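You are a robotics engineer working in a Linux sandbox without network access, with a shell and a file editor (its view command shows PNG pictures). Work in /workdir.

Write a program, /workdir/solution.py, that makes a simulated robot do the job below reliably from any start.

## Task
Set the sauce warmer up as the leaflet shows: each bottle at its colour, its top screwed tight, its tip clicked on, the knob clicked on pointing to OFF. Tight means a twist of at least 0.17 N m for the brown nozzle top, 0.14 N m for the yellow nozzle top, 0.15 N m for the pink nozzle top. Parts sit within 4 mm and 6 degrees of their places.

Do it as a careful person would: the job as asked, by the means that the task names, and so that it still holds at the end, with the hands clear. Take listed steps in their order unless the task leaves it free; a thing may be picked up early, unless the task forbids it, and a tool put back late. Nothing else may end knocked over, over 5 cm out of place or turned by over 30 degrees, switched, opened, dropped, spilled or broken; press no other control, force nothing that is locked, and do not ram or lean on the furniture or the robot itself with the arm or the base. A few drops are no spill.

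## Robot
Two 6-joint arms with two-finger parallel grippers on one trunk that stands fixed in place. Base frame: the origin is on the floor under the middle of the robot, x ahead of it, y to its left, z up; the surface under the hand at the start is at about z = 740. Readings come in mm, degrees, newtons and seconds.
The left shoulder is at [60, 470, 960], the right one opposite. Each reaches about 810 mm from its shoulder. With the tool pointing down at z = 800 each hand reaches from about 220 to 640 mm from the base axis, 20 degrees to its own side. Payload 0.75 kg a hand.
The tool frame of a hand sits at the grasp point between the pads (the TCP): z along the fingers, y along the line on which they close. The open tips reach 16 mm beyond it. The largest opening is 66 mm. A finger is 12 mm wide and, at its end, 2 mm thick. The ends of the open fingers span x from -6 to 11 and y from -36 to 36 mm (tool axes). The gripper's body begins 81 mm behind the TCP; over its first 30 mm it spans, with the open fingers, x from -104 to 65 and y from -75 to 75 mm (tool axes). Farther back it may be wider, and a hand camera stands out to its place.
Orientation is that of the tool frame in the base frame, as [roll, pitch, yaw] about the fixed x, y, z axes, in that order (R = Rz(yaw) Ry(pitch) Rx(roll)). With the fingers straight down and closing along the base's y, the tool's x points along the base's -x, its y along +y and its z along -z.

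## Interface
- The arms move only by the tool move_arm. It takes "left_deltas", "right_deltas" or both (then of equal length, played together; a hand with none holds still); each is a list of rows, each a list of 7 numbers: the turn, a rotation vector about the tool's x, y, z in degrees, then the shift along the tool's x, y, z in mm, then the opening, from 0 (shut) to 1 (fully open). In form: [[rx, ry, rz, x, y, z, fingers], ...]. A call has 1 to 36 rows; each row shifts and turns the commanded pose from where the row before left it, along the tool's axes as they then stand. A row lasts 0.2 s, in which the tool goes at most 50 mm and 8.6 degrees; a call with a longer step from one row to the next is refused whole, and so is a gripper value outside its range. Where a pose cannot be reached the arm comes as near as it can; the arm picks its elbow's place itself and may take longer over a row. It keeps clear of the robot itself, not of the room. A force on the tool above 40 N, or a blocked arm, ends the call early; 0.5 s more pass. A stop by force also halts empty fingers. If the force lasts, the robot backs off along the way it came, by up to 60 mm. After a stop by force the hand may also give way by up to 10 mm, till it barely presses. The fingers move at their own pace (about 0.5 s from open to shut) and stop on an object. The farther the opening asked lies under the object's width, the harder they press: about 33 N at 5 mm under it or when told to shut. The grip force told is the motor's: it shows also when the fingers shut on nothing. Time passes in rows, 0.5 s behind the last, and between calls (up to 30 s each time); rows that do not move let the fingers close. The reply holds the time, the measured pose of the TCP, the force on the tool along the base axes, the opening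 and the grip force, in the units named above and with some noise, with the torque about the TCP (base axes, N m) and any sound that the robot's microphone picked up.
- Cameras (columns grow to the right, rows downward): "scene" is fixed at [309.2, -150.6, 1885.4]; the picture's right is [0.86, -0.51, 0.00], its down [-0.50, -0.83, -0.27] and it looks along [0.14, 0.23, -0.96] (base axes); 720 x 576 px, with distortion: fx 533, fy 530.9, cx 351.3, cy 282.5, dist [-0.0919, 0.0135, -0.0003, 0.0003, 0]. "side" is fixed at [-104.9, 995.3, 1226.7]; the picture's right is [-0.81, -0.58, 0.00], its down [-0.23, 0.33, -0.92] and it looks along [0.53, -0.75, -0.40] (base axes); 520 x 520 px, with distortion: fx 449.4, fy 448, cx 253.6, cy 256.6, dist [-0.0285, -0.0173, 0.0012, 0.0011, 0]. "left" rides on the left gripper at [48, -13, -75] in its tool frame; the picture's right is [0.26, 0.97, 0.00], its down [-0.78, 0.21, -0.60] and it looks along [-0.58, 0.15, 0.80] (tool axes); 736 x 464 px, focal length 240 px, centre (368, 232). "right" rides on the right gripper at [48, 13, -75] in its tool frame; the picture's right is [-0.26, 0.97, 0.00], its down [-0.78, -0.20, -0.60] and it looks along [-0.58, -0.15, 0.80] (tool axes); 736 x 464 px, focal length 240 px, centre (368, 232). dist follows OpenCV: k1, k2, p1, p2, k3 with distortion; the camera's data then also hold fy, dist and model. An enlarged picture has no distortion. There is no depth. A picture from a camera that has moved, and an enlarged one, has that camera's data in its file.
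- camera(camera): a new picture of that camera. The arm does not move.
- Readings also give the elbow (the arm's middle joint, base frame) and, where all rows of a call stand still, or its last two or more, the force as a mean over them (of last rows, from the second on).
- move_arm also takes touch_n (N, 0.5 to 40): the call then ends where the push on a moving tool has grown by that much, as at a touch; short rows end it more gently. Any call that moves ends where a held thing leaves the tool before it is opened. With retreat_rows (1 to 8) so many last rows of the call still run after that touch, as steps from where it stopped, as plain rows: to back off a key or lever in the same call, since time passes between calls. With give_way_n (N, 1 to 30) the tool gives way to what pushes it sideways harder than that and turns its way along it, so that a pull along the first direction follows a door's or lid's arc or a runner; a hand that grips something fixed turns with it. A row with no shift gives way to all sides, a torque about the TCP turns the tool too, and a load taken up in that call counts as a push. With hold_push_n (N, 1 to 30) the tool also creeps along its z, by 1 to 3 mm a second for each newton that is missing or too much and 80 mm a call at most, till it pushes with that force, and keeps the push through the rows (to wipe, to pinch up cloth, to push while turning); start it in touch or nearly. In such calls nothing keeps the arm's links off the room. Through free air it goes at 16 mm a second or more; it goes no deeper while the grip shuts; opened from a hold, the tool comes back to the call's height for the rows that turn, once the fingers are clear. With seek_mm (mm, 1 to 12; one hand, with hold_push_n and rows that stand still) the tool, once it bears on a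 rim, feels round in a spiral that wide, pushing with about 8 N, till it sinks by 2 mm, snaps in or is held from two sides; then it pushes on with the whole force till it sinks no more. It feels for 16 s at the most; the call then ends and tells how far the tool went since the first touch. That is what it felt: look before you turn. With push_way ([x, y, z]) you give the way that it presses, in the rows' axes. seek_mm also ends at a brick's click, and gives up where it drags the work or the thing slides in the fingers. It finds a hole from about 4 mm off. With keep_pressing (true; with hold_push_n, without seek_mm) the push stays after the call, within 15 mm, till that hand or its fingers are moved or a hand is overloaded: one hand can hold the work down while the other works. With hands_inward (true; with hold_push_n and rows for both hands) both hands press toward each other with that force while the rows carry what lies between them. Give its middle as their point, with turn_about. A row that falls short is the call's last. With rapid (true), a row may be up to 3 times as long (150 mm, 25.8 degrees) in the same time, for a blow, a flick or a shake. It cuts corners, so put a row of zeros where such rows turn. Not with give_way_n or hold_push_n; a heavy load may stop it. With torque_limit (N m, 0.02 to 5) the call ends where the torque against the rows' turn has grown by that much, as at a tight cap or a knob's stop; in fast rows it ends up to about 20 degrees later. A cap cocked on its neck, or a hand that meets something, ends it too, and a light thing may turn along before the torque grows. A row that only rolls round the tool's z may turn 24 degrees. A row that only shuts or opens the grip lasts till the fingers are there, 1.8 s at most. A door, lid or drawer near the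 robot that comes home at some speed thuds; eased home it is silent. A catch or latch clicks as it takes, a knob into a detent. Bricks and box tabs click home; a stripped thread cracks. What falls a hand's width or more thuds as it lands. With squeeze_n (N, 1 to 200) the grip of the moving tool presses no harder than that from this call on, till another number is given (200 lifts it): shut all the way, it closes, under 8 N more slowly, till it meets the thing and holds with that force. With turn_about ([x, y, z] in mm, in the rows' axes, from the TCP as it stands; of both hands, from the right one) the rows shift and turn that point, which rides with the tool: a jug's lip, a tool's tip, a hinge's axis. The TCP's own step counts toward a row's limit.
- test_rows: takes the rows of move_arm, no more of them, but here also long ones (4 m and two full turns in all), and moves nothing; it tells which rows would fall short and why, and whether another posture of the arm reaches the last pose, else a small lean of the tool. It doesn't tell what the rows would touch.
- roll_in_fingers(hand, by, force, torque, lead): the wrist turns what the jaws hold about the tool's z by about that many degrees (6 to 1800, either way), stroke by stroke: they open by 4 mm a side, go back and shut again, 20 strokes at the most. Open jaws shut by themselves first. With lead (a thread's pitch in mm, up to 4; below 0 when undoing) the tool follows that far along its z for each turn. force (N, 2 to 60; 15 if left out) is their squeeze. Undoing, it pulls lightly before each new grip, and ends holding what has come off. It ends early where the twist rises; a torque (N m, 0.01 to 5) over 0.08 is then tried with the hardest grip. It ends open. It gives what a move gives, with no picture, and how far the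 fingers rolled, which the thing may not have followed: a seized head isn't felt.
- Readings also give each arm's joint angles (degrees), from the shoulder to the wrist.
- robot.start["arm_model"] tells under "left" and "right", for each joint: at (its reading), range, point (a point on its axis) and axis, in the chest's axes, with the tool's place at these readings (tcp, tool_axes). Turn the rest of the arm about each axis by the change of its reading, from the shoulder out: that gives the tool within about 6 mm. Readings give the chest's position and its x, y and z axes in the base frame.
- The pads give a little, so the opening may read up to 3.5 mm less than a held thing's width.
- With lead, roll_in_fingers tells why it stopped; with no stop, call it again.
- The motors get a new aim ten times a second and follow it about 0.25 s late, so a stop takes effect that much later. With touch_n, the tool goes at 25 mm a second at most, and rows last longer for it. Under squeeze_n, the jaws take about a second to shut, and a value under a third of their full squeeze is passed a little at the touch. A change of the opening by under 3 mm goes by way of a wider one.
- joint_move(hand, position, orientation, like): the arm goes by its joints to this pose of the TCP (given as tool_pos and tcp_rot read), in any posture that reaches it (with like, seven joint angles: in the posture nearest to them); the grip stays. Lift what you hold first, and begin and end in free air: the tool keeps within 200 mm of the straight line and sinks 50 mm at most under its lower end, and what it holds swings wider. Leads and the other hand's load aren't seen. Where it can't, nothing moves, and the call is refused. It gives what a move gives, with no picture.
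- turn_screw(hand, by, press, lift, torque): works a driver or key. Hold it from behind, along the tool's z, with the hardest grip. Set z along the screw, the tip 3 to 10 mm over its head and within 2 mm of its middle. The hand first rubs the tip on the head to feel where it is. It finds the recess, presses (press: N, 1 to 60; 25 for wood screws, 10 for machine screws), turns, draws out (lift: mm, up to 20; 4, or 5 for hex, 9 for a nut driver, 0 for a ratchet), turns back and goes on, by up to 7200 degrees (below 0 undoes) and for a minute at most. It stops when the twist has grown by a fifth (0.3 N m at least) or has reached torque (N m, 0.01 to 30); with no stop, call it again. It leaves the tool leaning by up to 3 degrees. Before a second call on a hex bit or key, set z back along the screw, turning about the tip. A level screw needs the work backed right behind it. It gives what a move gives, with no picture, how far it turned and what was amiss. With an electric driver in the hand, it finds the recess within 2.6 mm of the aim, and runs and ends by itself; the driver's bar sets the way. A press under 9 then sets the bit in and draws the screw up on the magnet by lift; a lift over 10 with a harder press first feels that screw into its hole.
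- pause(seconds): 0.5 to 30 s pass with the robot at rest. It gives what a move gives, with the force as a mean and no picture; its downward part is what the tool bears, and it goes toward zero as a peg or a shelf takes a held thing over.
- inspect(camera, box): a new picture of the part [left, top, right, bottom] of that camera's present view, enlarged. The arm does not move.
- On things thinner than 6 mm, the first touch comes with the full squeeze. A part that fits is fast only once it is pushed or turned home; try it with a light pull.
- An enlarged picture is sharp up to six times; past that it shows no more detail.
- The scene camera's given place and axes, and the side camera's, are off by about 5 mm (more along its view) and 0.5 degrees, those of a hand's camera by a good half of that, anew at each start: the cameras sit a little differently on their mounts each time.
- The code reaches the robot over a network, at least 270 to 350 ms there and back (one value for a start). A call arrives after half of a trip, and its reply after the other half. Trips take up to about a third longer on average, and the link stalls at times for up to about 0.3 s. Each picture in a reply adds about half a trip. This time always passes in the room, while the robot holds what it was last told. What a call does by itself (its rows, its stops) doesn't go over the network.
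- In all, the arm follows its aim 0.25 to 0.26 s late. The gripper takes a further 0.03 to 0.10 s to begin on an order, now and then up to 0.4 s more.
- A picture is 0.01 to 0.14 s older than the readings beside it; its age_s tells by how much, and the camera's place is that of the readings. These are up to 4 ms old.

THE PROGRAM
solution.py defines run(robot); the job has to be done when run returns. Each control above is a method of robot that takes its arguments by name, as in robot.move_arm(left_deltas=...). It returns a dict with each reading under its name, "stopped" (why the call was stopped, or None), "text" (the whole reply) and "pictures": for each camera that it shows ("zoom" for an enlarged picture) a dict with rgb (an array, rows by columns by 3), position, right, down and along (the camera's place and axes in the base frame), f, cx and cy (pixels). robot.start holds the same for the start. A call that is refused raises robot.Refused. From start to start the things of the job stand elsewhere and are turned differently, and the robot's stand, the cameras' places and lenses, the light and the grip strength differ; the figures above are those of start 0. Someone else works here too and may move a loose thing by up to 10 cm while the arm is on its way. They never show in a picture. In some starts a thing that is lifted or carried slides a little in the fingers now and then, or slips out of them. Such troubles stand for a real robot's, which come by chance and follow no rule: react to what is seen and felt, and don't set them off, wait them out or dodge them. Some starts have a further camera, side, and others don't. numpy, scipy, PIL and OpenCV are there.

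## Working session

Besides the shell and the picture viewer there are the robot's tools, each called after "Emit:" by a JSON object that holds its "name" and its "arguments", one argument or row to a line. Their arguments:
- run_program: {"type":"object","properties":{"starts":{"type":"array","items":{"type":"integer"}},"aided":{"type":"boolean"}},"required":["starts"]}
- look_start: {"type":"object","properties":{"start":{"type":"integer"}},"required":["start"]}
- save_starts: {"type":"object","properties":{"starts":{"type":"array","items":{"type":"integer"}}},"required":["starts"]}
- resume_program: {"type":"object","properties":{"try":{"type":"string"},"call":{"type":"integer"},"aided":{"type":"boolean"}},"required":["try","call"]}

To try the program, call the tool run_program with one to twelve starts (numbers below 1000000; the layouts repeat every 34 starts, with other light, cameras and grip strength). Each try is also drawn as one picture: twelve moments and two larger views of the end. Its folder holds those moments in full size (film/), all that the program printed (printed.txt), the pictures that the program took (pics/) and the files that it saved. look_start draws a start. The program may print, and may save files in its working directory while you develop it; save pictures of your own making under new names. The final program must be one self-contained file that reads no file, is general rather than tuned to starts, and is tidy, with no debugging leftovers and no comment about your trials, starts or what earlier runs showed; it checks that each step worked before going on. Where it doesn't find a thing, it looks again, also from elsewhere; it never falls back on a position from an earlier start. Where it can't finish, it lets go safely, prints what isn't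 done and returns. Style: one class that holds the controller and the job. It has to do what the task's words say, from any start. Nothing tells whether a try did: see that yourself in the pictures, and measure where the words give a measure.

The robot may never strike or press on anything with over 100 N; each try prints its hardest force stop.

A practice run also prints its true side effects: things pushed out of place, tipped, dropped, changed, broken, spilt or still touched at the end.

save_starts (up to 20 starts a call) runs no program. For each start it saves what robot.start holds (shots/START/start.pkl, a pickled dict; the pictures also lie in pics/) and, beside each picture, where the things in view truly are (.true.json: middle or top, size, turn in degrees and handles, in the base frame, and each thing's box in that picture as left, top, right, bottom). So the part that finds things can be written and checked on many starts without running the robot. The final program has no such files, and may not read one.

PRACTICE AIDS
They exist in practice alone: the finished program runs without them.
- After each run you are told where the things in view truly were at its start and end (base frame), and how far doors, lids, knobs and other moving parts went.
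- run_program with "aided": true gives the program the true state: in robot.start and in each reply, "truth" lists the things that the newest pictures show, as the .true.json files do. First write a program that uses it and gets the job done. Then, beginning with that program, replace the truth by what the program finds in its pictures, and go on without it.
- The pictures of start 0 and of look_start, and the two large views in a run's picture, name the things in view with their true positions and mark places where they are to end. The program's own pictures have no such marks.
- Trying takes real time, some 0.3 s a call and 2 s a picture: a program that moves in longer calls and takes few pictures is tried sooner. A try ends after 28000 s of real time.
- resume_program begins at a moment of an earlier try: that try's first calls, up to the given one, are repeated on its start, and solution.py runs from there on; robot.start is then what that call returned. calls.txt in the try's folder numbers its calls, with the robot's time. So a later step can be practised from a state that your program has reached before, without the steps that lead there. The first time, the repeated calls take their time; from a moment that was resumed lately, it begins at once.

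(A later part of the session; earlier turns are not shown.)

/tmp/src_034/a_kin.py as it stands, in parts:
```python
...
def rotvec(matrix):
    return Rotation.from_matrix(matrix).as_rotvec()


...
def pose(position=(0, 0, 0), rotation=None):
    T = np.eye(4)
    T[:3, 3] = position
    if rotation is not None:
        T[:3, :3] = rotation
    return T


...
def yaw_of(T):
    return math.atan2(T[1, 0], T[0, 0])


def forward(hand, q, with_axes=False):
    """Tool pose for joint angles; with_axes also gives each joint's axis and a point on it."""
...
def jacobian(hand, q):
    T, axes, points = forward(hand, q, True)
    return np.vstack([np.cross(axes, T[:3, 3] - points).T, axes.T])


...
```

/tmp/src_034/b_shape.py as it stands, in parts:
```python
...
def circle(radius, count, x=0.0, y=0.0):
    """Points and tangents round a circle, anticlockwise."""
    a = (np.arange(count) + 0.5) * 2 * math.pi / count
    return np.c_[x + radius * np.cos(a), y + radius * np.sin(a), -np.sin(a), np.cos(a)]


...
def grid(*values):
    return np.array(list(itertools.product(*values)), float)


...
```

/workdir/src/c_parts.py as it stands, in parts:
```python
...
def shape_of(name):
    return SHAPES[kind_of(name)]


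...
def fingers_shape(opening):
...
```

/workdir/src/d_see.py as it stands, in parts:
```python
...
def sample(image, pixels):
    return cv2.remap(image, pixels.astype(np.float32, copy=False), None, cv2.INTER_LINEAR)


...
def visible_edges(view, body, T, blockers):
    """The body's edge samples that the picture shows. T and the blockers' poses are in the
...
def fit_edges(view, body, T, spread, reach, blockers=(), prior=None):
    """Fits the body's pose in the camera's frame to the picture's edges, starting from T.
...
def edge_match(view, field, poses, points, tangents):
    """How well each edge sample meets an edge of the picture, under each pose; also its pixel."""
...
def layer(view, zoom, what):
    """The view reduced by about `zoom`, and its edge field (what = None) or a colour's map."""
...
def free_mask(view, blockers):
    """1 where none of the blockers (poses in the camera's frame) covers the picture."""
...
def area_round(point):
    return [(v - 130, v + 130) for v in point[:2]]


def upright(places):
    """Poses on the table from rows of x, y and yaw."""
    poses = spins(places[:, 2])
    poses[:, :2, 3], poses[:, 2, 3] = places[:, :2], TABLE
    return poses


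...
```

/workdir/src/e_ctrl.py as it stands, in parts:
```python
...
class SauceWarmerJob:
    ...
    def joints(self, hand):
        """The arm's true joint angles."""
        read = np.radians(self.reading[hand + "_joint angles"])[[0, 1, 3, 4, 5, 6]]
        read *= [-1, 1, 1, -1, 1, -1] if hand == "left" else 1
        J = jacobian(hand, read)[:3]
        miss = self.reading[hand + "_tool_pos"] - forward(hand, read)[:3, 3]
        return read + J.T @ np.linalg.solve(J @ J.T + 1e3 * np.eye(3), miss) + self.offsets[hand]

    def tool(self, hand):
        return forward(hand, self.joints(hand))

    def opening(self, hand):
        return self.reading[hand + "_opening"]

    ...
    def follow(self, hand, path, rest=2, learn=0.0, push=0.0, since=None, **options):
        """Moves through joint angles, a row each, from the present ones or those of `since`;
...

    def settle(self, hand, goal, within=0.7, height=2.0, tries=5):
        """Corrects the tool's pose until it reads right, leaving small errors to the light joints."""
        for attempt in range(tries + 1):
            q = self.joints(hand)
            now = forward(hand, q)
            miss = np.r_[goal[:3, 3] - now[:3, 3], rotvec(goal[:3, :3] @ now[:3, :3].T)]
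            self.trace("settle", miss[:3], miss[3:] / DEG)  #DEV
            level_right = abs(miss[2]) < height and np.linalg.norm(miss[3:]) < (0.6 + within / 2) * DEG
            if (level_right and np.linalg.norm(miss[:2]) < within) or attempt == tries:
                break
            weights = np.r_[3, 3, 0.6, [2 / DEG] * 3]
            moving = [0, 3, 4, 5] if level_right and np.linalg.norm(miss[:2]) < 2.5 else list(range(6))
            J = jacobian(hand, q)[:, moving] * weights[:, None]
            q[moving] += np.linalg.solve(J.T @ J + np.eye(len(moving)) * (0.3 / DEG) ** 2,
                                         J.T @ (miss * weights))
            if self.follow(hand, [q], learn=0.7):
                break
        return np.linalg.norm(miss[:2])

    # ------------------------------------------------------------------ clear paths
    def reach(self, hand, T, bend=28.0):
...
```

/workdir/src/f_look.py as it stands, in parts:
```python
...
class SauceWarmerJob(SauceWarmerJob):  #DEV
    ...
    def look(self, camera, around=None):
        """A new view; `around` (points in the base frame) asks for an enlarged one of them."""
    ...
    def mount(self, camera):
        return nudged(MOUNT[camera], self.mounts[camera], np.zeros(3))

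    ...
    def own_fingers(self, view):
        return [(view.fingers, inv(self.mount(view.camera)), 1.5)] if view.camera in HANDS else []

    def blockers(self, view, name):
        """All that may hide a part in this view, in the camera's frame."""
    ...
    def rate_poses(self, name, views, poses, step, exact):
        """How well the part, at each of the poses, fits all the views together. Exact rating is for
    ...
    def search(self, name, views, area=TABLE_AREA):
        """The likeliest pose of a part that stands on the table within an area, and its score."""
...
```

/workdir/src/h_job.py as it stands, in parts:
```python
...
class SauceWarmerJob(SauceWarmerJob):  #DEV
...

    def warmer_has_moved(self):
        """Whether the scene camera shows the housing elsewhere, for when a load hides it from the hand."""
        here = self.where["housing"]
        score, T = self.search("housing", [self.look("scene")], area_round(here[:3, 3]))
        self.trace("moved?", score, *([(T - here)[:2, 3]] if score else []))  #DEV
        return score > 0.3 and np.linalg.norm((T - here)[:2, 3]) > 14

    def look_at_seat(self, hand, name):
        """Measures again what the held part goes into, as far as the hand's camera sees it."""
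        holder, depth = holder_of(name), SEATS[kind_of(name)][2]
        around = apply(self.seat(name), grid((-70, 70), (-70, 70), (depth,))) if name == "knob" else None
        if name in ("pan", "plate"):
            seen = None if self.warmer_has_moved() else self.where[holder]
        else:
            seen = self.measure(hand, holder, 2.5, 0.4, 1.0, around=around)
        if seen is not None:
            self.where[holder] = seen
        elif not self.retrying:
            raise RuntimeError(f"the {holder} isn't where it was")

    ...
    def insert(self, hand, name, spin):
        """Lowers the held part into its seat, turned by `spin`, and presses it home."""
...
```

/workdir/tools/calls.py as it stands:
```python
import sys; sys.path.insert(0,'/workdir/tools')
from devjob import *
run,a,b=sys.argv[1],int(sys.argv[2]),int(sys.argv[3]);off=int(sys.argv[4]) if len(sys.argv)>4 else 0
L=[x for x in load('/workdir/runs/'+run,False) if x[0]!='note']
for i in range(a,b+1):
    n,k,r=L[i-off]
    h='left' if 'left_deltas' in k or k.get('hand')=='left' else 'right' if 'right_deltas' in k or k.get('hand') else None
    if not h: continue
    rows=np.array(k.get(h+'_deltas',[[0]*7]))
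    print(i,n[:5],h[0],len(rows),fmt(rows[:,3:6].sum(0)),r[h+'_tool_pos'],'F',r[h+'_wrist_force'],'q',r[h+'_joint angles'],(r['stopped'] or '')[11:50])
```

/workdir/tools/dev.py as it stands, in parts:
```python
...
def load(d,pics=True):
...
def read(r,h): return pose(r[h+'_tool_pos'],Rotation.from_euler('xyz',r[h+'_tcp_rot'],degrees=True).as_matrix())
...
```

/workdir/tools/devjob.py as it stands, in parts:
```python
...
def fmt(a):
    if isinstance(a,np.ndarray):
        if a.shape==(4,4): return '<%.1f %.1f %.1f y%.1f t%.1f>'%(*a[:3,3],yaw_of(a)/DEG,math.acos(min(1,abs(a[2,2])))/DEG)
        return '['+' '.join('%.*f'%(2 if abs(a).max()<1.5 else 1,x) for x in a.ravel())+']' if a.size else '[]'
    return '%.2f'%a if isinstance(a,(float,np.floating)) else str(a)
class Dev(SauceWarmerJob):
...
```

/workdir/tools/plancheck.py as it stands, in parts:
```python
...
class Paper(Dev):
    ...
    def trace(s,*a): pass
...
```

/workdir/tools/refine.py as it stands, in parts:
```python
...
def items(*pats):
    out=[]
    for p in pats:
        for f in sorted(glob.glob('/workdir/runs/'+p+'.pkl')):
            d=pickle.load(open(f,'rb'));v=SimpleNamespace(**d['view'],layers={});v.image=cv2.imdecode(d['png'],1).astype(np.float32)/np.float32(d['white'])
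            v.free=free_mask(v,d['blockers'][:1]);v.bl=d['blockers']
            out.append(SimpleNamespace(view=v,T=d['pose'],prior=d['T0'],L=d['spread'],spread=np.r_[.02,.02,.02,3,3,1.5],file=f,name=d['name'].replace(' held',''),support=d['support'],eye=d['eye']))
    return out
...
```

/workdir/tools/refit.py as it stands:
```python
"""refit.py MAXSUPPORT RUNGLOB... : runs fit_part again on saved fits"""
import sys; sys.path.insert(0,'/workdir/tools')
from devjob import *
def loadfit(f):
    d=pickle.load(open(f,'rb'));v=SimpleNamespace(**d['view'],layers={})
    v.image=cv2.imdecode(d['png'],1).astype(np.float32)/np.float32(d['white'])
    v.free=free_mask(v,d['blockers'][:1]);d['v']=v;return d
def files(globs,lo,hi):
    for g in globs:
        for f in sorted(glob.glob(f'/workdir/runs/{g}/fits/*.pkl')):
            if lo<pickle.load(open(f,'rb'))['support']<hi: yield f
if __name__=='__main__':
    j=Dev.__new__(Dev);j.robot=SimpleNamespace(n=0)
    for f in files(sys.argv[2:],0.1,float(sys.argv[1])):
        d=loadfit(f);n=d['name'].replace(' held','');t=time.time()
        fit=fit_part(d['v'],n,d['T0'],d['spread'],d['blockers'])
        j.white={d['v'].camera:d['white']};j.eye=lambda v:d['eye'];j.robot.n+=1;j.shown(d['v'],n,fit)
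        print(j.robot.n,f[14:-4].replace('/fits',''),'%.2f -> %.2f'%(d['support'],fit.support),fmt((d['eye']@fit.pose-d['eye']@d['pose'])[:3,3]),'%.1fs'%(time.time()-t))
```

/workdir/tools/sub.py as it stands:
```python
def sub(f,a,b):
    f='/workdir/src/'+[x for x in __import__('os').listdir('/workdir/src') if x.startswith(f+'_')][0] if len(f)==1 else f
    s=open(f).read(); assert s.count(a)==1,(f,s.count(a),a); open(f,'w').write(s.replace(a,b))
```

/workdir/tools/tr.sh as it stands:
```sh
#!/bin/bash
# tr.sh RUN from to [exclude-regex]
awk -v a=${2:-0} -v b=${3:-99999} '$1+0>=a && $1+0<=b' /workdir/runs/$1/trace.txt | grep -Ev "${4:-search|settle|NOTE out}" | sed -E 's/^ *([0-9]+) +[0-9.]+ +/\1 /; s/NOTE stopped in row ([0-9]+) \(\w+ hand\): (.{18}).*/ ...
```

```bash
cd /workdir && python3 - <<'E'
import sys; sys.path.insert(0,'tools')
from sub import sub
sub('f','''            view.fingers = fingers_shape(self.opening(camera))
        view.free = free_mask(view, self.own_fingers(view))
        if camera not in HANDS:
''','''            view.fingers = fingers_shape(self.opening(camera))
            view.free = free_mask(view, self.own_fingers(view))
        else:
            view.free = free_mask(view, [(shape_of(name), inv(self.eye(view)) @ self.tool(hand) @ grip, 0)
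                                         for hand, (name, grip) in self.held.items()])
''')
E
cat > tools/hchk.py <<'E'
import sys; sys.path.insert(0,'/workdir/tools')
from refit import *
ims=[]
for run in sorted(glob.glob('/workdir/runs/%s_*'%sys.argv[1])):
  L=[x for x in load(run,False) if x[0]!='note'];done=set()
  for l in open(run+'/trace.txt').readlines()[::-1]:
    if 'moved?' not in l: continue
    n=int(l.split()[0]);f=glob.glob(f'{run}/fits/{n-1:04d}_*held.pkl')[0];d=loadfit(f);name=d['name'][:-5]
    if name in done: continue
    done.add(name)
    st,_,s0=pickle.load(open(f'{run}/state_pan.pkl','rb'));r=L[n][2];r['pictures']['scene']['rgb']=cv2.imdecode(r['pictures']['scene']['rgb'],1)
    j=Dev(SimpleNamespace(start=s0,n=0,camera=lambda camera:r));vars(j).update(st);j.reading=L[n-2][2];j.trace=lambda *a:0
    j.where.pop(name);j.held={'left':(name,j.mount('left')@d['pose'])};j.fitted=j.fitted[:name=='plate']
    v=j.look('scene');H=j.where['housing'];sc,T=j.search('housing',[v],area_round(H[:3,3]))
    out=[]
    for sh in [(0,0),(15,0),(-25,0),(50,0),(-85,0),(0,15),(0,-25),(30,30),(0,70)]:
        near=H@pose([*sh,0]);fit=fit_edges(v,SHAPES['housing'],inv(j.eye(v))@near,np.diag([.2*DEG]*2+[.7*DEG,3,3,1]),4,j.blockers(v,'housing'))
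        w=sample(v.free,fit.seen.pixels[None])[0]*fit.seen.lengths
        out.append('%.2f/%.2f'%(j.rate_poses('housing',[v],upright(np.r_[near[:2,3],yaw_of(near)]+grid((-4,-2,0,2,4),(-4,-2,0,2,4),(0,))),3,True).max(),(fit.weights*w).sum()/w.sum()))
    print(run[14:],name,'%.2f'%sc,fmt((T-H)[:2,3]),*out)
    im=np.clip(v.image[...,::-1]*(0.5+0.5*v.free[...,None]),0,255).astype(np.uint8).copy();px=visible_edges(v,SHAPES['housing'],inv(j.eye(v))@H,j.blockers(v,'housing')).pixels
    for p in px: cv2.circle(im,(int(p[0]),int(p[1])),1,(0,255,0),-1)
    ims.append(cv2.getRectSubPix(im,(300,260),tuple(px.mean(0))))
cv2.imwrite('/workdir/view/m.png',np.vstack([np.hstack(ims[k:k+4]) for k in range(0,len(ims)//4*4,4)]))
E
python3 tools/hchk.py 035
```

```text
035_start151 plate 0.18 [-90.0 -126.0] 0.00/0.75 0.00/0.47 0.00/0.18 0.00/0.34 0.00/0.07 0.00/0.33 0.01/0.14 0.00/0.33 0.00/0.01
035_start151 pan 0.19 [-90.0 -126.0] 0.00/0.77 0.00/0.56 0.00/0.17 0.00/0.29 0.00/0.07 0.00/0.40 0.01/0.12 -0.00/0.06 0.00/nan
035_start155 plate 0.23 [-82.0 -82.0] 0.05/0.92 0.05/0.75 0.05/0.75 0.05/0.75 0.03/0.58 0.05/0.32 0.00/0.52 0.08/0.09 0.07/0.31
035_start155 pan 0.24 [-86.0 -90.0] 0.05/0.94 0.05/0.77 0.04/0.82 0.05/0.78 0.03/0.62 0.05/0.32 0.00/0.13 0.09/0.10 0.07/0.31
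035_start176 plate 0.49 [2.0 -2.0] 0.50/0.69 0.34/0.49 0.32/0.49 0.23/0.39 0.19/0.52 0.26/0.54 0.38/0.37 0.12/0.20 0.10/0.38
035_start176 pan 0.28 [-34.0 -2.0] 0.19/0.72 0.16/0.37 0.08/0.34 0.12/0.29 0.02/0.17 0.10/0.54 0.26/0.39 0.08/0.21 0.10/0.32
035_start178 plate 0.35 [2.0 -2.0] 0.34/0.75 0.23/0.51 0.18/0.52 0.16/0.38 0.11/0.42 0.20/0.49 0.32/0.43 0.05/0.14 0.05/0.32
035_start178 pan 0.28 [-22.0 2.0] 0.23/0.63 0.13/0.40 0.14/0.27 0.11/0.29 0.05/0.20 0.13/0.42 0.26/0.52 0.05/0.19 0.05/0.23
035_start180 plate 0.46 [2.0 -2.0] 0.47/0.77 0.33/0.55 0.30/0.65 0.21/0.44 0.19/0.57 0.27/0.57 0.36/0.45 0.09/0.23 0.07/0.31
035_start180 pan 0.32 [-22.0 2.0] 0.26/0.74 0.16/0.50 0.15/0.45 0.14/0.38 0.06/0.31 0.12/0.51 0.31/0.47 0.07/0.37 0.06/0.33
035_start183 plate 0.31 [-6.0 -2.0] 0.29/0.87 0.13/0.49 0.21/0.43 0.11/0.41 0.04/0.15 0.20/0.58 0.23/0.50 0.03/0.14 0.09/0.31
035_start183 pan 0.24 [-14.0 10.0] 0.18/0.76 0.07/0.45 0.18/0.46 0.03/0.36 0.03/0.17 0.11/0.56 0.15/0.43 0.00/0.21 0.08/0.21/workdir/tools/hchk.py:19: RuntimeWarning: invalid value encountered in scalar divide
  out.append('%.2f/%.2f'%(j.rate_poses('housing',[v],upright(np.r_[near[:2,3],yaw_of(near)]+grid((-4,-2,0,2,4),(-4,-2,0,2,4),(0,))),3,True).max(),(fit.weights*w).sum()/w.sum()))
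```

View /workdir/view/m.png

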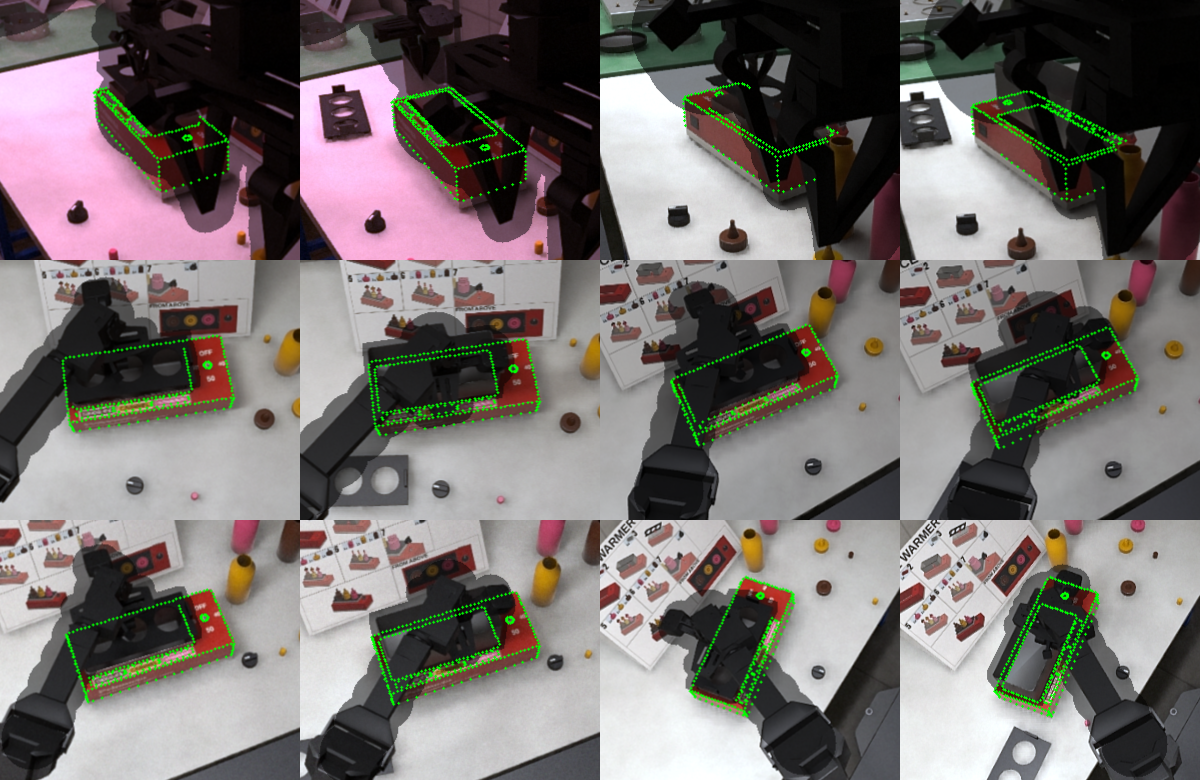

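```bash
cd /workdir && python3 - <<'E'
s=open('src/h_job.py').read()
a=s.index("    def warmer_has_moved(");b=s.index("    def look_at_seat(")
s=s[:a]+'''    def warmer_has_moved(self):
        """Whether the scene camera shows the housing elsewhere, for when a load hides it from the hand."""
        view, here = self.look("scene"), self.where["housing"]
        shifts = grid(*[np.arange(-108, 109, 4)] * 2, np.arange(-15, 16, 1.5) * DEG)
        poses = inv(self.eye(view)) @ upright(shifts + np.r_[here[:2, 3], yaw_of(here)])
        seen = visible_edges(view, SHAPES["housing"], inv(self.eye(view)) @ here, [])
        scores = []
        for some in np.array_split(poses, 16):
            match, pixels = edge_match(*layer(view, 1, None), some, seen.points, seen.tangents)
            shown = sample(view.free, pixels)
            scores += list(np.sum(match * shown, axis=1) / (shown.sum(1) + 40))
        near = np.linalg.norm(shifts * (1, 1, 150), axis=1) < 10
        self.trace("moved?", max(scores), np.max(scores, where=near, initial=0), np.max(scores, where=~near, initial=0), shifts[np.argmax(scores)])  #DEV
        return max(scores) > np.max(scores, where=near, initial=0) + 0.05

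'''+s[b:]
open('src/h_job.py','w').write(s)
s=open('tools/hchk.py').read()
s=s[:s.index("    v=j.look('scene')")]+'''    H=j.where['housing'];out=[]
    for sh in [(0,0),(20,0),(-25,0),(50,0),(-85,0),(0,20),(0,-25),(30,30),(0,70)]:
        j.where['housing']=H@pose([*sh,0]);j.trace=lambda *a:out.append(' '.join(map(fmt,a)) if sh==(0,0) else '%.2f'%(a[1]-a[2]));j.warmer_has_moved()
    print(run[14:],name,*out)
'''
open('tools/hchk.py','w').write(s)
E
time python3 tools/hchk.py 035
```

```text
035_start151 plate moved? 0.15 0.13 0.15 [-12.0 -32.0 -0.0] 0.04 0.10 0.10 0.11 0.13 0.08 0.16 0.15
035_start151 pan moved? 0.16 0.14 0.16 [-32.0 -88.0 -0.1] 0.05 0.11 0.09 0.09 0.14 0.08 0.17 0.17
035_start155 plate moved? 0.39 0.39 0.39 [0.0 4.0 -0.0] 0.01 0.03 0.02 0.13 0.20 0.24 0.30 0.23
035_start155 pan moved? 0.37 0.37 0.36 [0.0 8.0 -0.0] 0.01 0.03 0.02 0.13 0.19 0.23 0.26 0.21
035_start176 plate moved? 0.53 0.53 0.37 [0.00 0.00 0.00] 0.18 0.17 0.26 0.19 0.15 0.19 0.27 0.32
035_start176 pan moved? 0.45 0.45 0.35 [0.00 0.00 0.00] 0.14 0.23 0.24 0.30 0.18 0.12 0.32 0.22
035_start178 plate moved? 0.49 0.49 0.41 [4.0 0.0 -0.0] 0.16 0.19 0.23 0.23 0.15 0.14 0.26 0.38
035_start178 pan moved? 0.41 0.41 0.36 [4.0 0.0 -0.0] 0.20 0.21 0.23 0.30 0.21 0.08 0.31 0.34
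035_start180 plate moved? 0.52 0.52 0.39 [0.00 0.00 0.00] 0.18 0.16 0.30 0.20 0.17 0.18 0.22 0.39
035_start180 pan moved? 0.46 0.46 0.35 [0.00 0.00 0.00] 0.18 0.21 0.25 0.28 0.23 0.10 0.32 0.36
035_start183 plate moved? 0.47 0.47 0.37 [0.00 0.00 0.00] 0.23 0.21 0.30 0.41 0.21 0.14 0.39 0.33
035_start183 pan moved? 0.39 0.39 0.30 [0.00 0.00 0.00] 0.20 0.14 0.26 0.30 0.18 0.10 0.32 0.18
real	1m29.899s
user	1m37.820s
sys	0m2.480s
```

```bash
cd /workdir && tools/tr.sh 035_start180 590 780 'search|settle|NOTE out|sunk|held|pressed' | cut -c1-150
```

```text
593 turned 1024 push 12 [-0.4  0.3 -2.4] <473.4 62.8 918.9 y120.1 t3.7> F [-10.3 7.8 17.5] Mz -0.141 op 38.70
599 STOP 8 the force on the t
599 turned 1024 push 14 [-0.2 -0.4 -0.9] <473.2 61.8 920.3 y151.6 t3.9> F [-2.1 1.5 2.4] Mz 0.018 op 38.70
607 STOP 3 the torque grew by
607 turned 1032 push 12 [-0.3  0.5  0.8] <473.2 62.7 922.1 y144.3 t3.5> F [-3.3 2.6 2.2] Mz 0.038 op 38.70
615 STOP 3 the torque grew by
615 turned 1036 push 12 [-0.7  2.2 -0.1] <472.7 64.4 921.2 y146.1 t2.9> F [-3.5 3.3 0.2] Mz 0.046 op 39.00
625 STOP 3 the torque grew by
625 turned 1044 push 13 [-0.4  1.3 -3. ] <473.1 63.5 918.3 y143.2 t3.0> F [-0.3 0.2 3.9] Mz 0.069 op 39.00
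631 measure yellow top 0.75 1.00 <473.7 60.8 899.0 y-93.2 t0.2> [-0.08 -1.35 -0.92] 
631 seated yellow top [-0.05 -1.44 -0.92] -0.84 -0.00
631 SAVED tight yellow top
631 plan pink top 4.15 right True <-2.6 1.5 23.7 y150.0 t22.0> <470.8 -10.1 905.8 y87.0 t0.0>
634 measure pink top 0.65 1.00 <394.7 -385.0 738.0 y0.0 t0.2> [2.3 -0.1 -2.0] 
641 shut 38.70 24.80 [-0.0 -2.0 0.0]
646 measure pink bottle 0.79 0.80 <470.2 -10.6 764.4 y-93.0 t0.1> [-0.58 -0.59 -0.09] 
661 home [ 2.1 -4.7  1.9] <470.8 -18.1 929.9 y-123.6 t21.2> F [-3.4 -1.6 10.1] Mz 0.067 op 38.70
667 measure pink top 0.70 1.00 <471.4 -13.8 905.0 y-93.0 t0.4> [1.1 -3.0 -0.7] 
667 seated pink top [1.1 -3.2 -0.7] -0.61 0.00
667 SAVED pink top
667 stroke right 14 11 <4.7 1.1 23.0 y12.9 t22.0> <3.4 -1.2 22.9 y-19.1 t16.0>
670 measure pink top 0.74 1.00 <471.6 -13.7 905.1 y-93.0 t0.5> [0.26 0.35 0.13] 
670 seated pink top [0.27 0.17 0.13] 0.29 -0.00
676 FAILED turn:246 < screw:280 < assemble:326 < work:359 the fingers missed the pink top
676 SAVED failed676
682 measure housing 0.71 0.49 <465.7 30.6 741.0 y-92.8 t0.2> [-0.39 1.03 1.07] 
684 measure plate 0.79 0.53 <476.0 60.6 835.8 y-92.9 t0.3> [3.7 1.6 0.0] 
685 measure brown top 0.72 1.00 <478.8 130.9 899.1 y-92.9 t0.1> [-0.75 -0.70 -0.06] 
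685 lean brown top [-0.72 -0.64]
687 measure plate 0.80 0.47 <475.6 60.9 835.4 y-92.9 t0.2> [3.4 1.9 -0.3] 
688 measure yellow top 0.67 1.00 <475.1 60.5 898.9 y-92.9 t0.2> [-0.61 -0.40 0.02] 
688 lean yellow top [-0.78 -0.46]
690 measure plate 0.80 0.27 <475.3 61.0 835.5 y-92.8 t0.2> [3.1 1.9 -0.3] 
691 measure pink top 0.62 1.00 <473.1 -11.1 904.9 y-92.8 t1.0> [1.12 -1.16 -0.24] 
692 measure pink top 0.31 1.00 <472.2 -9.3 907.7 y-93.1 t10.6> [11.9 0.1 3.6] 
693 measure pink top 0.23 0.95 <466.1 -16.6 904.9 y-92.4 t10.8> [0.4 3.1 0.9] 
694 measure pink top 0.23 1.00 <473.6 -10.6 904.9 y-93.3 t11.4> [-3.6 9.6 0.9] 
695 measure pink top 0.17 0.93 <481.7 -15.5 903.8 y-93.0 t11.0> [-1.8 -4.9 -0.2] 
696 measure pink top 0.31 1.00 <470.8 -12.0 907.8 y-92.3 t10.6> [-7.4 -11.8 3.8] 
697 measure pink top 0.39 1.00 <472.2 -10.6 906.5 y-93.0 t10.8> [5.6 -11.0 2.5] 
697 lean pink top [0.79 -0.54]
697 stroke right 14 11 <4.7 1.1 23.0 y12.9 t22.0> <3.4 -1.2 22.9 y-19.1 t16.0>
701 measure pink top 0.73 1.00 <473.1 -12.0 905.3 y-93.0 t0.3> [1.5 2.1 0.2] 
701 seated pink top [1.4 2.1 0.2] 0.27 0.00
708 turned 104 push 5 [-2.3 -0.9 -1.6] <465.8 -12.6 925.8 y175.6 t21.2> F [-10.7 -19.0 4.8] Mz -0.056 op 39.00
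718 turned 208 push 5 [-2.2 -1.7  2.8] <465.8 -13.4 929.4 y176.2 t21.1> F [-12.7 -21.2 0.4] Mz -0.123 op 39.00
728 turned 312 push 5 [-1.2  0.  -5. ] <466.8 -11.6 920.7 y176.3 t21.2> F [-13.3 -20.8 0.3] Mz -0.129 op 38.70
737 turned 416 push 5 [-0.7  0.5  0.4] <467.4 -11.2 925.2 y176.1 t21.4> F [-10.9 -17.3 5.5] Mz -0.081 op 39.00
744 turned 520 push 5 [-0.5  0.2  0.5] <467.6 -11.5 924.4 y176.4 t21.5> F [-11.8 -19.2 5.0] Mz -0.075 op 39.00
752 turned 624 push 5 [ 0.   1.2 -0.3] <468.1 -10.5 922.8 y176.4 t21.4> F [-9.5 -17.0 6.2] Mz -0.118 op 39.00
760 turned 728 push 5 [-0.6  0.2  0.3] <467.4 -11.5 922.5 y176.7 t21.4> F [-10.2 -17.9 7.2] Mz -0.182 op 39.00
767 turned 832 push 5 [-0.8 -0.9 -0.7] <467.2 -12.6 921.6 y176.9 t21.3> F [-11.3 -17.8 6.3] Mz -0.178 op 38.70
777 turned 936 push 5 [-3.   1.9 -2.4] <465.0 -9.8 919.9 y176.7 t20.7> F [-12.3 -18.4 4.2] Mz -0.033 op 39.00
```

```bash
cd /workdir && tools/tr.sh 035_start180 670 680 'xxx' | cut -c1-150; python3 tools/calls.py 035_start180 671 679 | cut -c1-220
```

```text
670 measure pink top 0.74 1.00 <471.6 -13.7 905.1 y-93.0 t0.5> [0.26 0.35 0.13] 
670 seated pink top [0.27 0.17 0.13] 0.29 -0.00
672 settle [-1.1 2.3 -1.6] [0.39 0.22 0.20]
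673 settle [0.5 -1.4 2.8] [-0.25 0.16 -0.08]
674 settle [-0.6 0.3 5.5] [0.43 0.21 0.68]
675 settle [-1.0 -0.1 -11.2] [-0.64 0.84 -0.03]
676 FAILED turn:246 < screw:280 < assemble:326 < work:359 the fingers missed the pink top
676 SAVED failed676
671 move_ r 9 [5.0 4.9 -23.7] [456.0, -28.8, 1001.3] F [23.3, 20.3, 6.3] q [41.0, 43.5, 0.0, 37.7, 21.4, 86.0, -60.7] 
672 move_ r 10 [24.2 -19.7 82.7] [472.6, -15.0, 936.7] F [-18.7, -16.5, -2.4] q [41.0, 49.5, 0.0, 38.9, 21.6, 79.0, -62.9] 
673 move_ r 3 [-3.0 2.1 2.2] [471.1, -11.4, 932.4] F [2.3, 1.4, 1.3] q [41.2, 49.6, 0.0, 39.8, 22.2, 77.8, -63.4] 
674 move_ r 3 [2.9 -3.1 -2.9] [472.1, -13.1, 929.5] F [13.0, 11.4, 3.8] q [41.2, 49.6, 0.0, 40.0, 21.5, 77.6, -62.6] 
675 move_ r 3 [-14.0 -0.3 -27.9] [472.4, -12.7, 946.4] F [-6.2, -4.3, -6.0] q [41.1, 48.8, 0.0, 38.6, 22.0, 78.9, -63.1] 
676 move_ r 3 [0.00 0.00 0.00] [472.9, -12.7, 949.8] F [4.5, 4.4, 0.2] q [41.1, 48.6, 0.0, 38.5, 22.0, 78.9, -63.1] 
677 joint r 1 [0.00 0.00 0.00] [472.7, -13.3, 949.3] F [-7.6, -7.0, -0.6] q [41.1, 48.5, 0.0, 38.6, 21.9, 79.0, -63.0] 
678 move_ r 3 [0.00 0.00 0.00] [472.3, -13.7, 949.6] F [3.8, 4.6, 0.6] q [41.1, 48.6, 0.0, 38.5, 21.9, 79.3, -62.9] 
679 move_ r 9 [-23.3 5.3 -60.6] [464.7, -21.1, 998.5] F [-3.4, -2.5, -7.3] q [41.0, 46.5, 0.0, 32.9, 21.6, 86.4, -60.6] 
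```

```bash
cd /workdir && python3 - <<'E'
import glob,re,numpy as np
seqs=[]
for f in glob.glob('runs/035*/trace.txt')+glob.glob('runs/029*/trace.txt'):
    cur=[];last=None
    for l in open(f):
        if ' settle ' in l:
            n=int(l.split()[0]);v=[float(x) for x in re.findall(r'-?\d+\.\d+',l.split('settle')[1])]
            if cur and n!=last+1: seqs.append((f,last,cur,''));cur=[]
            cur.append(v);last=n
        elif cur: seqs.append((f,last,cur,l.split()[2] if len(l.split())>2 else ''));cur=[]
print(len(seqs))
import collections
for kind in ('shut','pressed','held'):
    S=[s for s in seqs if s[3]==kind];F=np.array([s[2][-1] for s in S])
    print(kind,len(S),'xy',np.percentile(np.hypot(F[:,0],F[:,1]),[50,90,97,100]).round(1),'z',np.percentile(abs(F[:,2]),[50,90,97,100]).round(1),sorted(collections.Counter(len(s[2]) for s in S).items()))
    for s in S:
        if abs(s[2][-1][2])>4 or np.hypot(*s[2][-1][:2])>2.6: print('  ',s[0][5:17],s[1],[tuple(v[:3]) for v in s[2]][-5:])
E
```

```text
627
shut 172 xy [0.9 1.2 1.7 3.8] z [0.9 1.7 2.9 7.3] [(2, 55), (3, 33), (4, 40), (5, 26), (6, 11), (7, 5), (8, 1), (9, 1)]
   035_start155 770 [(1.43, 0.74, 0.57), (-3.2, -2.9, -0.4), (2.0, 2.0, 2.6), (-1.2, -2.6, 1.1), (3.5, 1.6, 3.1)]
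   035_start180 290 [(1.35, -0.14, 1.35), (2.2, -0.0, 0.5), (2.1, 1.0, 3.7), (2.2, 2.4, 3.9), (2.4, 1.1, 3.6)]
   029_start111 136 [(-0.1, 1.7, 0.6), (0.27, 1.46, 1.31), (0.0, -0.3, 3.5), (-0.9, -2.1, -1.1), (-1.7, 0.2, -7.3)]
   029_start110 77 [(-0.87, -0.22, -0.65), (0.8, -1.2, 1.7), (0.3, -0.8, 4.4), (0.8, -0.6, 4.6), (0.9, -1.7, 4.8)]
pressed 258 xy [0.7 1.2 1.9 3.6] z [ 0.7  2.1  3.3 12.4] [(1, 103), (2, 66), (3, 31), (4, 58)]
   035_start151 735 [(0.5, -0.8, 3.0), (-0.1, -1.0, -3.7), (-0.7, -0.3, -2.1), (1.7, -0.5, 7.9)]
   035_start155 409 [(-0.8, 1.7, -5.5), (-1.3, -1.1, 2.8), (-0.2, -1.9, -1.4), (-1.1, 1.2, -6.3)]
   035_start180 514 [(0.8, 1.9, 0.7), (0.8, -1.8, 1.7), (-1.8, 0.6, -4.2), (-2.1, 1.6, -5.0)]
   035_start180 622 [(-0.3, -0.4, 3.0), (-0.5, 0.3, -1.6), (2.0, -2.2, 3.4), (2.1, -2.1, 3.0)]
   035_start180 725 [(-1.5, -0.3, -4.7), (0.9, 1.5, 0.1), (0.87, 1.25, -0.23), (0.3, 0.6, 4.7)]
   035_start178 463 [(0.6, 1.6, -2.4), (0.4, 1.6, -0.1), (0.4, -1.6, 4.1), (-1.8, -2.0, -2.0)]
   035_start178 662 [(1.2, -1.4, 3.7), (-1.7, -0.3, -4.9), (2.2, 0.6, -1.8), (1.8, -0.2, 4.1)]
   035_start178 681 [(-1.0, -1.0, 1.8), (0.8, -1.5, 1.8), (-0.2, 0.5, -2.3), (2.9, -2.1, 12.4)]
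   029_start112 336 [(-0.3, -0.7, 1.5), (-0.5, -0.3, -2.3), (0.7, 0.1, 1.6), (0.9, 0.4, 4.3)]
held 115 xy [0.5 0.8 1.4 2.1] z [1.1 2.2 2.5 3.9] [(1, 13), (2, 26), (3, 23), (4, 17), (5, 14), (6, 22)]
```

```bash
cd /workdir && python3 - <<'E'
s=open('src/e_ctrl.py').read()
a=s.index("    def settle(");b=s.index("    # ------------------------------------------------------------------ clear paths")
s=s[:a]+'''    def settle(self, hand, goal, within=0.7, height=2.0, tries=5):
        """Corrects the tool's pose until it reads right, leaving small errors to the light joints.
        After so many tries it grows less particular."""
        for slack in [1] * tries + [1.4, 1.7, 2, 2.5, 3, 4]:
            q = self.joints(hand)
            now = forward(hand, q)
            miss = np.r_[goal[:3, 3] - now[:3, 3], rotvec(goal[:3, :3] @ now[:3, :3].T)]
            self.trace("settle", miss[:3], miss[3:] / DEG)  #DEV
            level_right = max(abs(miss[2]) / height, np.linalg.norm(miss[3:]) / DEG / (0.6 + within / 2)) < slack
            if level_right and np.linalg.norm(miss[:2]) < within * slack:
                return
            weights = np.r_[3, 3, 0.6, [2 / DEG] * 3]
            moving = [0, 3, 4, 5] if level_right and np.linalg.norm(miss[:2]) < 2.5 else list(range(6))
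            J = jacobian(hand, q)[:, moving] * weights[:, None]
            q[moving] += np.linalg.solve(J.T @ J + np.eye(len(moving)) * (0.3 / DEG) ** 2,
                                         J.T @ (miss * weights))
            if self.follow(hand, [q], learn=0.7 / slack):
                return

'''+s[b:]
open('src/e_ctrl.py','w').write(s)
E
grep -n "= self.settle\|if self.settle" src/*.py; cp -r src /tmp/src_036; python3 tools/plancheck.py 21 23 24
```

```text
21 l0/5 l0/1 >bbo:r20/4 l0/1 l30/6 >pbo:r20/5 l0/1 l0/1 l22/4 >pto:r0/2 l0/1 l0/3 l10/3 >pti:r0/2 l0/1 l24/7 17s
23 l0/6 l0/1 >bbo:r0/3 l6/2 >ybo:r12/3 l0/1 r40/5 >bto:r0/3 l0/2 l12/3 >pto:r0/3 l12/2(l8,120;l4,40) >yti:r22/5 l0/2 l16/4 bti? r24/9 19s
24 >ybo:l30/5 >yti:l0/6 l0/5 l0/1 >bbo:r40/7 l0/1 l0/1 >pbo:r20/4 l0/1 l16/3 l22/4 >pto:r0/3 l12/2 >bti:r0/3 l10/3 l0/2 l0/3 >kkn:l0/7 l24/6 18s
```

Emit:
{"name": "run_program", "arguments": {
  "starts": [183,191,193,194,197,190]
}}

```text
start 183: the program ran to its end; ended at 1649 s after 771 calls; force stops 2, the hardest at 40 N; side effects: none; picture: runs/036_start183/film.png
truly, at the start (base frame, mm): warmer housing middle [546.0, 208.0, 788.0], turned -78.0 degrees; water pan middle [663.0, 528.0, 782.0], turned -44.0 degrees; bottle plate middle [448.0, 517.0, 757.0], turned -82.0 degrees; brown squeeze bottle middle [682.0, -220.0, 814.0], turned -21.0 degrees; yellow squeeze bottle middle [672.0, -13.0, 814.0], turned -78.0 degrees; pink squeeze bottle middle [706.0, -135.0, 814.0], turned 66.0 degrees; brown nozzle top middle [475.0, -46.0, 761.0], turned -66.0 degrees; brown tip cap middle [465.0, -173.0, 749.0], turned 83.0 degrees; yellow nozzle top middle [549.0, -156.0, 761.0], turned -10.0 degrees; yellow tip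 cap middle [341.0, -83.0, 749.0], turned -164.0 degrees; pink nozzle top middle [556.0, -234.0, 761.0], turned 141.0 degrees; pink tip cap middle [372.0, 312.0, 749.0], turned -178.0 degrees; thermostat knob middle [367.0, 160.0, 753.0], turned 99.0 degrees
truly, at the end (base frame, mm): warmer housing middle [545.0, 208.0, 788.0], turned -79.0 degrees; water pan middle [543.0, 240.0, 802.0], turned -79.0 degrees; bottle plate middle [542.0, 241.0, 851.0], turned -79.0 degrees; brown squeeze bottle middle [528.0, 310.0, 838.0], turned 130.0 degrees; yellow squeeze bottle middle [542.0, 241.0, 838.0], turned 10.0 degrees; pink squeeze bottle middle [556.0, 171.0, 838.0], turned 110.0 degrees; brown nozzle top middle [528.0, 310.0, 921.0], turned 21.0 degrees; brown tip cap middle [528.0, 310.0, 942.0], turned 140.0 degrees; yellow nozzle top middle [542.0, 241.0, 921.0], turned 113.0 degrees; yellow tip cap middle [542.0, 241.0, 942.0], turned -138.0 degrees; pink nozzle top middle [556.0, 171.0, 921.0], turned -142.0 degrees; pink tip cap middle [556.0, 171.0, 942.0], turned 177.0 degrees; thermostat knob middle [573.0, 92.0, 840.0], turned -79.0 degrees
fitted 12 real 1457 cpu 102

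start 191: the program ran to its end; ended at 1486 s after 674 calls; force stops 0; side effects: none; picture: runs/036_start191/film.png
truly, at the start (base frame, mm): warmer housing middle [496.0, 221.0, 788.0], turned -94.0 degrees; water pan middle [573.0, 574.0, 782.0], turned 78.0 degrees; bottle plate middle [380.0, 565.0, 757.0], turned -111.0 degrees; brown squeeze bottle middle [626.0, -211.0, 814.0], turned -60.0 degrees; yellow squeeze bottle middle [528.0, -36.0, 814.0], turned -143.0 degrees; pink squeeze bottle middle [607.0, -119.0, 814.0], turned 75.0 degrees; brown nozzle top middle [381.0, 19.0, 761.0], turned 67.0 degrees; brown tip cap middle [256.0, 196.0, 749.0], turned -37.0 degrees; yellow nozzle top middle [396.0, -97.0, 761.0], turned 61.0 degrees; yellow tip cap middle [295.0, -84.0, 749.0], turned 130.0 degrees; pink nozzle top middle [354.0, -296.0, 761.0], turned 178.0 degrees; pink tip cap middle [505.0, -186.0, 749.0], turned -27.0 degrees; thermostat knob middle [296.0, 96.0, 753.0], turned -9.0 degrees; leaflet middle [693.0, 194.0, 873.0], turned -90.0 degrees
truly, at the end (base frame, mm): warmer housing middle [496.0, 221.0, 788.0], turned -94.0 degrees; water pan middle [503.0, 253.0, 802.0], turned -94.0 degrees; bottle plate middle [502.0, 253.0, 851.0], turned 86.0 degrees; brown squeeze bottle middle [506.0, 324.0, 838.0], turned 81.0 degrees; yellow squeeze bottle middle [501.0, 253.0, 838.0], turned 101.0 degrees; pink squeeze bottle middle [496.0, 183.0, 838.0], turned -145.0 degrees; brown nozzle top middle [506.0, 324.0, 921.0], turned -120.0 degrees; brown tip cap middle [506.0, 324.0, 942.0], turned 125.0 degrees; yellow nozzle top middle [501.0, 253.0, 921.0], turned -167.0 degrees; yellow tip cap middle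 [501.0, 253.0, 942.0], turned 169.0 degrees; pink nozzle top middle [496.0, 183.0, 921.0], turned 43.0 degrees; pink tip cap middle [496.0, 183.0, 942.0], turned -30.0 degrees; thermostat knob middle [494.0, 102.0, 840.0], turned -94.0 degrees
Trouble: the plate slipped out of the left hand.
fitted 12 real 1339 cpu 114

start 193: the program ran to its end; ended at 1886 s after 894 calls; force stops 6, the hardest at 40 N; side effects: none; picture: runs/036_start193/film.png
truly, at the start (base frame, mm): warmer housing middle [471.0, 103.0, 788.0], turned -92.0 degrees; water pan middle [686.0, 527.0, 782.0], turned 95.0 degrees; bottle plate middle [435.0, 424.0, 757.0], turned -110.0 degrees; brown squeeze bottle middle [543.0, -253.0, 814.0], turned -109.0 degrees; yellow squeeze bottle middle [541.0, -144.0, 814.0], turned -43.0 degrees; pink squeeze bottle middle [687.0, -207.0, 814.0], turned -126.0 degrees; brown nozzle top middle [376.0, -119.0, 761.0], turned 97.0 degrees; brown tip cap middle [570.0, -40.0, 749.0], turned 22.0 degrees; yellow nozzle top middle [347.0, -57.0, 761.0], turned -86.0 degrees; yellow tip cap middle [681.0, -294.0, 749.0], turned 152.0 degrees; pink nozzle top middle [355.0, -233.0, 761.0], turned 126.0 degrees; pink tip cap middle [363.0, 116.0, 749.0], turned -62.0 degrees; thermostat knob middle [279.0, 0.0, 753.0], turned 114.0 degrees; leaflet middle [709.0, 140.0, 873.0], turned -88.0 degrees
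truly, at the end (base frame, mm): warmer housing middle [465.0, 106.0, 788.0], turned -91.0 degrees; water pan middle [470.0, 138.0, 802.0], turned -91.0 degrees; bottle plate middle [469.0, 139.0, 851.0], turned -91.0 degrees; brown squeeze bottle middle [470.0, 209.0, 838.0], turned 10.0 degrees; yellow squeeze bottle middle [469.0, 138.0, 838.0], turned 135.0 degrees; pink squeeze bottle middle [468.0, 68.0, 838.0], turned 105.0 degrees; brown nozzle top middle [470.0, 209.0, 921.0], turned -167.0 degrees; brown tip cap middle [470.0, 209.0, 942.0], turned 35.0 degrees; yellow nozzle top middle [469.0, 138.0, 921.0], turned 34.0 degrees; yellow tip cap middle [469.0, 138.0, 942.0], turned -149.0 degrees; pink nozzle top middle [468.0, 68.0, 921.0], turned -42.0 degrees; pink tip cap middle [468.0, 68.0, 942.0], turned -92.0 degrees; thermostat knob middle [469.0, -13.0, 840.0], turned -91.0 degrees
Trouble: the pan isn't seen in the left hand.
Trouble: the pan slipped out of the left hand.
fitted 12 real 1709 cpu 137

start 194: the program ran to its end; ended at 1487 s after 670 calls; force stops 0; side effects: none; picture: runs/036_start194/film.png
truly, at the start (base frame, mm): warmer housing middle [416.0, 220.0, 788.0], turned -90.0 degrees; water pan middle [585.0, 565.0, 782.0], turned -47.0 degrees; bottle plate middle [338.0, 517.0, 757.0], turned -54.0 degrees; brown squeeze bottle middle [689.0, -191.0, 814.0], turned -93.0 degrees; yellow squeeze bottle middle [521.0, -1.0, 814.0], turned -61.0 degrees; pink squeeze bottle middle [590.0, -118.0, 814.0], turned -102.0 degrees; brown nozzle top middle [411.0, -46.0, 761.0], turned -147.0 degrees; brown tip cap middle [340.0, -162.0, 749.0], turned 172.0 degrees; yellow nozzle top middle [290.0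, -130.0, 761.0], turned 164.0 degrees; yellow tip cap middle [513.0, 88.0, 749.0], turned 35.0 degrees; pink nozzle top middle [512.0, -254.0, 761.0], turned 158.0 degrees; pink tip cap middle [337.0, 19.0, 749.0], turned 139.0 degrees; thermostat knob middle [281.0, -5.0, 753.0], turned 17.0 degrees
truly, at the end (base frame, mm): warmer housing middle [416.0, 220.0, 788.0], turned -90.0 degrees; water pan middle [421.0, 252.0, 802.0], turned -90.0 degrees; bottle plate middle [420.0, 253.0, 851.0], turned -90.0 degrees; brown squeeze bottle middle [419.0, 323.0, 838.0], turned 46.0 degrees; yellow squeeze bottle middle [419.0, 253.0, 838.0], turned 96.0 degrees; pink squeeze bottle middle [419.0, 182.0, 838.0], turned 52.0 degrees; brown nozzle top middle [419.0, 323.0, 921.0], turned 8.0 degrees; brown tip cap middle [419.0, 323.0, 942.0], turned -157.0 degrees; yellow nozzle top middle [419.0, 253.0, 921.0], turned 7.0 degrees; yellow tip cap middle [419.0, 253.0, 942.0], turned -27.0 degrees; pink nozzle top middle [419.0, 182.0, 921.0], turned -30.0 degrees; pink tip cap middle [419.0, 182.0, 942.0], turned 34.0 degrees; thermostat knob middle [422.0, 101.0, 840.0], turned -89.0 degrees
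fitted 12 real 1372 cpu 110

start 197: the program ran to its end; ended at 1558 s after 707 calls; force stops 0; side effects: none; picture: runs/036_start197/film.png
truly, at the start (base frame, mm): warmer housing middle [432.0, 193.0, 788.0], turned -176.0 degrees; water pan middle [628.0, 524.0, 782.0], turned -21.0 degrees; bottle plate middle [397.0, 483.0, 757.0], turned -80.0 degrees; brown squeeze bottle middle [683.0, -301.0, 814.0], turned -89.0 degrees; yellow squeeze bottle middle [477.0, 37.0, 814.0], turned 2.0 degrees; pink squeeze bottle middle [674.0, -147.0, 814.0], turned 29.0 degrees; brown nozzle top middle [453.0, -99.0, 761.0], turned 128.0 degrees; brown tip cap middle [314.0, -158.0, 749.0], turned 46.0 degrees; yellow nozzle top middle [554.0, -224.0, 761.0], turned 88.0 degrees; yellow tip cap middle [320.0, -53.0, 749.0], turned -40.0 degrees; pink nozzle top middle [358.0, -291.0, 761.0], turned 64.0 degrees; pink tip cap middle [598.0, -136.0, 749.0], turned 151.0 degrees; thermostat knob middle [362.0, 44.0, 753.0], turned 156.0 degrees
truly, at the end (base frame, mm): warmer housing middle [432.0, 193.0, 788.0], turned -176.0 degrees; water pan middle [464.0, 190.0, 802.0], turned 4.0 degrees; bottle plate middle [465.0, 189.0, 851.0], turned -176.0 degrees; brown squeeze bottle middle [535.0, 194.0, 838.0], turned 172.0 degrees; yellow squeeze bottle middle [464.0, 190.0, 838.0], turned 151.0 degrees; pink squeeze bottle middle [395.0, 183.0, 838.0], turned -83.0 degrees; brown nozzle top middle [535.0, 194.0, 921.0], turned 61.0 degrees; brown tip cap middle [535.0, 194.0, 942.0], turned 95.0 degrees; yellow nozzle top middle [464.0, 190.0, 921.0], turned 10.0 degrees; yellow tip cap middle [464.0, 190.0, 942.0], turned -22.0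 degrees; pink nozzle top middle [395.0, 183.0, 921.0], turned 29.0 degrees; pink tip cap middle [395.0, 183.0, 942.0], turned -148.0 degrees; thermostat knob middle [314.0, 180.0, 840.0], turned -176.0 degrees
fitted 12 real 1380 cpu 132

start 190: the program ran to its end; ended at 1357 s after 576 calls; force stops 2, the hardest at 40 N; side effects: none; picture: runs/036_start190/film.png
truly, at the start (base frame, mm): warmer housing middle [554.0, 238.0, 788.0], turned -95.0 degrees; water pan middle [608.0, 637.0, 782.0], turned -69.0 degrees; bottle plate middle [421.0, 555.0, 757.0], turned -102.0 degrees; brown squeeze bottle middle [483.0, -284.0, 814.0], turned -24.0 degrees; yellow squeeze bottle middle [575.0, -18.0, 814.0], turned -88.0 degrees; pink squeeze bottle middle [643.0, -106.0, 814.0], turned 50.0 degrees; brown nozzle top middle [413.0, 116.0, 761.0], turned -130.0 degrees; brown tip cap middle [480.0, -106.0, 749.0], turned 27.0 degrees; yellow nozzle top middle [412.0, -86.0, 761.0], turned 38.0 degrees; yellow tip cap middle [552.0, -112.0, 749.0], turned 4.0 degrees; pink nozzle top middle [535.0, -194.0, 761.0], turned -134.0 degrees; pink tip cap middle [338.0, -109.0, 749.0], turned -91.0 degrees; thermostat knob middle [342.0, 117.0, 753.0], turned 50.0 degrees
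truly, at the end (base frame, mm): warmer housing middle [554.0, 238.0, 788.0], turned -95.0 degrees; water pan middle [561.0, 270.0, 802.0], turned -95.0 degrees; bottle plate middle [560.0, 269.0, 851.0], turned -95.0 degrees; brown squeeze bottle middle [567.0, 340.0, 838.0], turned 95.0 degrees; yellow squeeze bottle middle [560.0, 269.0, 838.0], turned 107.0 degrees; pink squeeze bottle middle [554.0, 199.0, 838.0], turned 46.0 degrees; brown nozzle top middle [567.0, 340.0, 921.0], turned -51.0 degrees; brown tip cap middle [480.0, -106.0, 749.0], turned 27.0 degrees; yellow nozzle top middle [560.0, 269.0, 921.0], turned 145.0 degrees; yellow tip cap middle [552.0, -112.0, 749.0], turned 4.0 degrees; pink nozzle top middle [331.0, -10.0, 754.0], turned -120.0 degrees; pink tip cap middle [338.0, -109.0, 749.0], turned -91.0 degrees; thermostat knob middle [342.0, 117.0, 753.0], turned 50.0 degrees
Trouble: no hand can get at the pink top or its place.
Trouble: no hand can get at the pink top or its place.
Trouble: no hand can get at the pink top or its place.
Trouble: no hand can get at the pink top or its place.
Not done: the pink top isn't fitted.
Not done: the brown tip isn't fitted.
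Not done: the yellow tip isn't fitted.
Not done: the pink tip isn't fitted.
Not done: the knob isn't fitted.
fitted 7 real 1196 cpu 140
```

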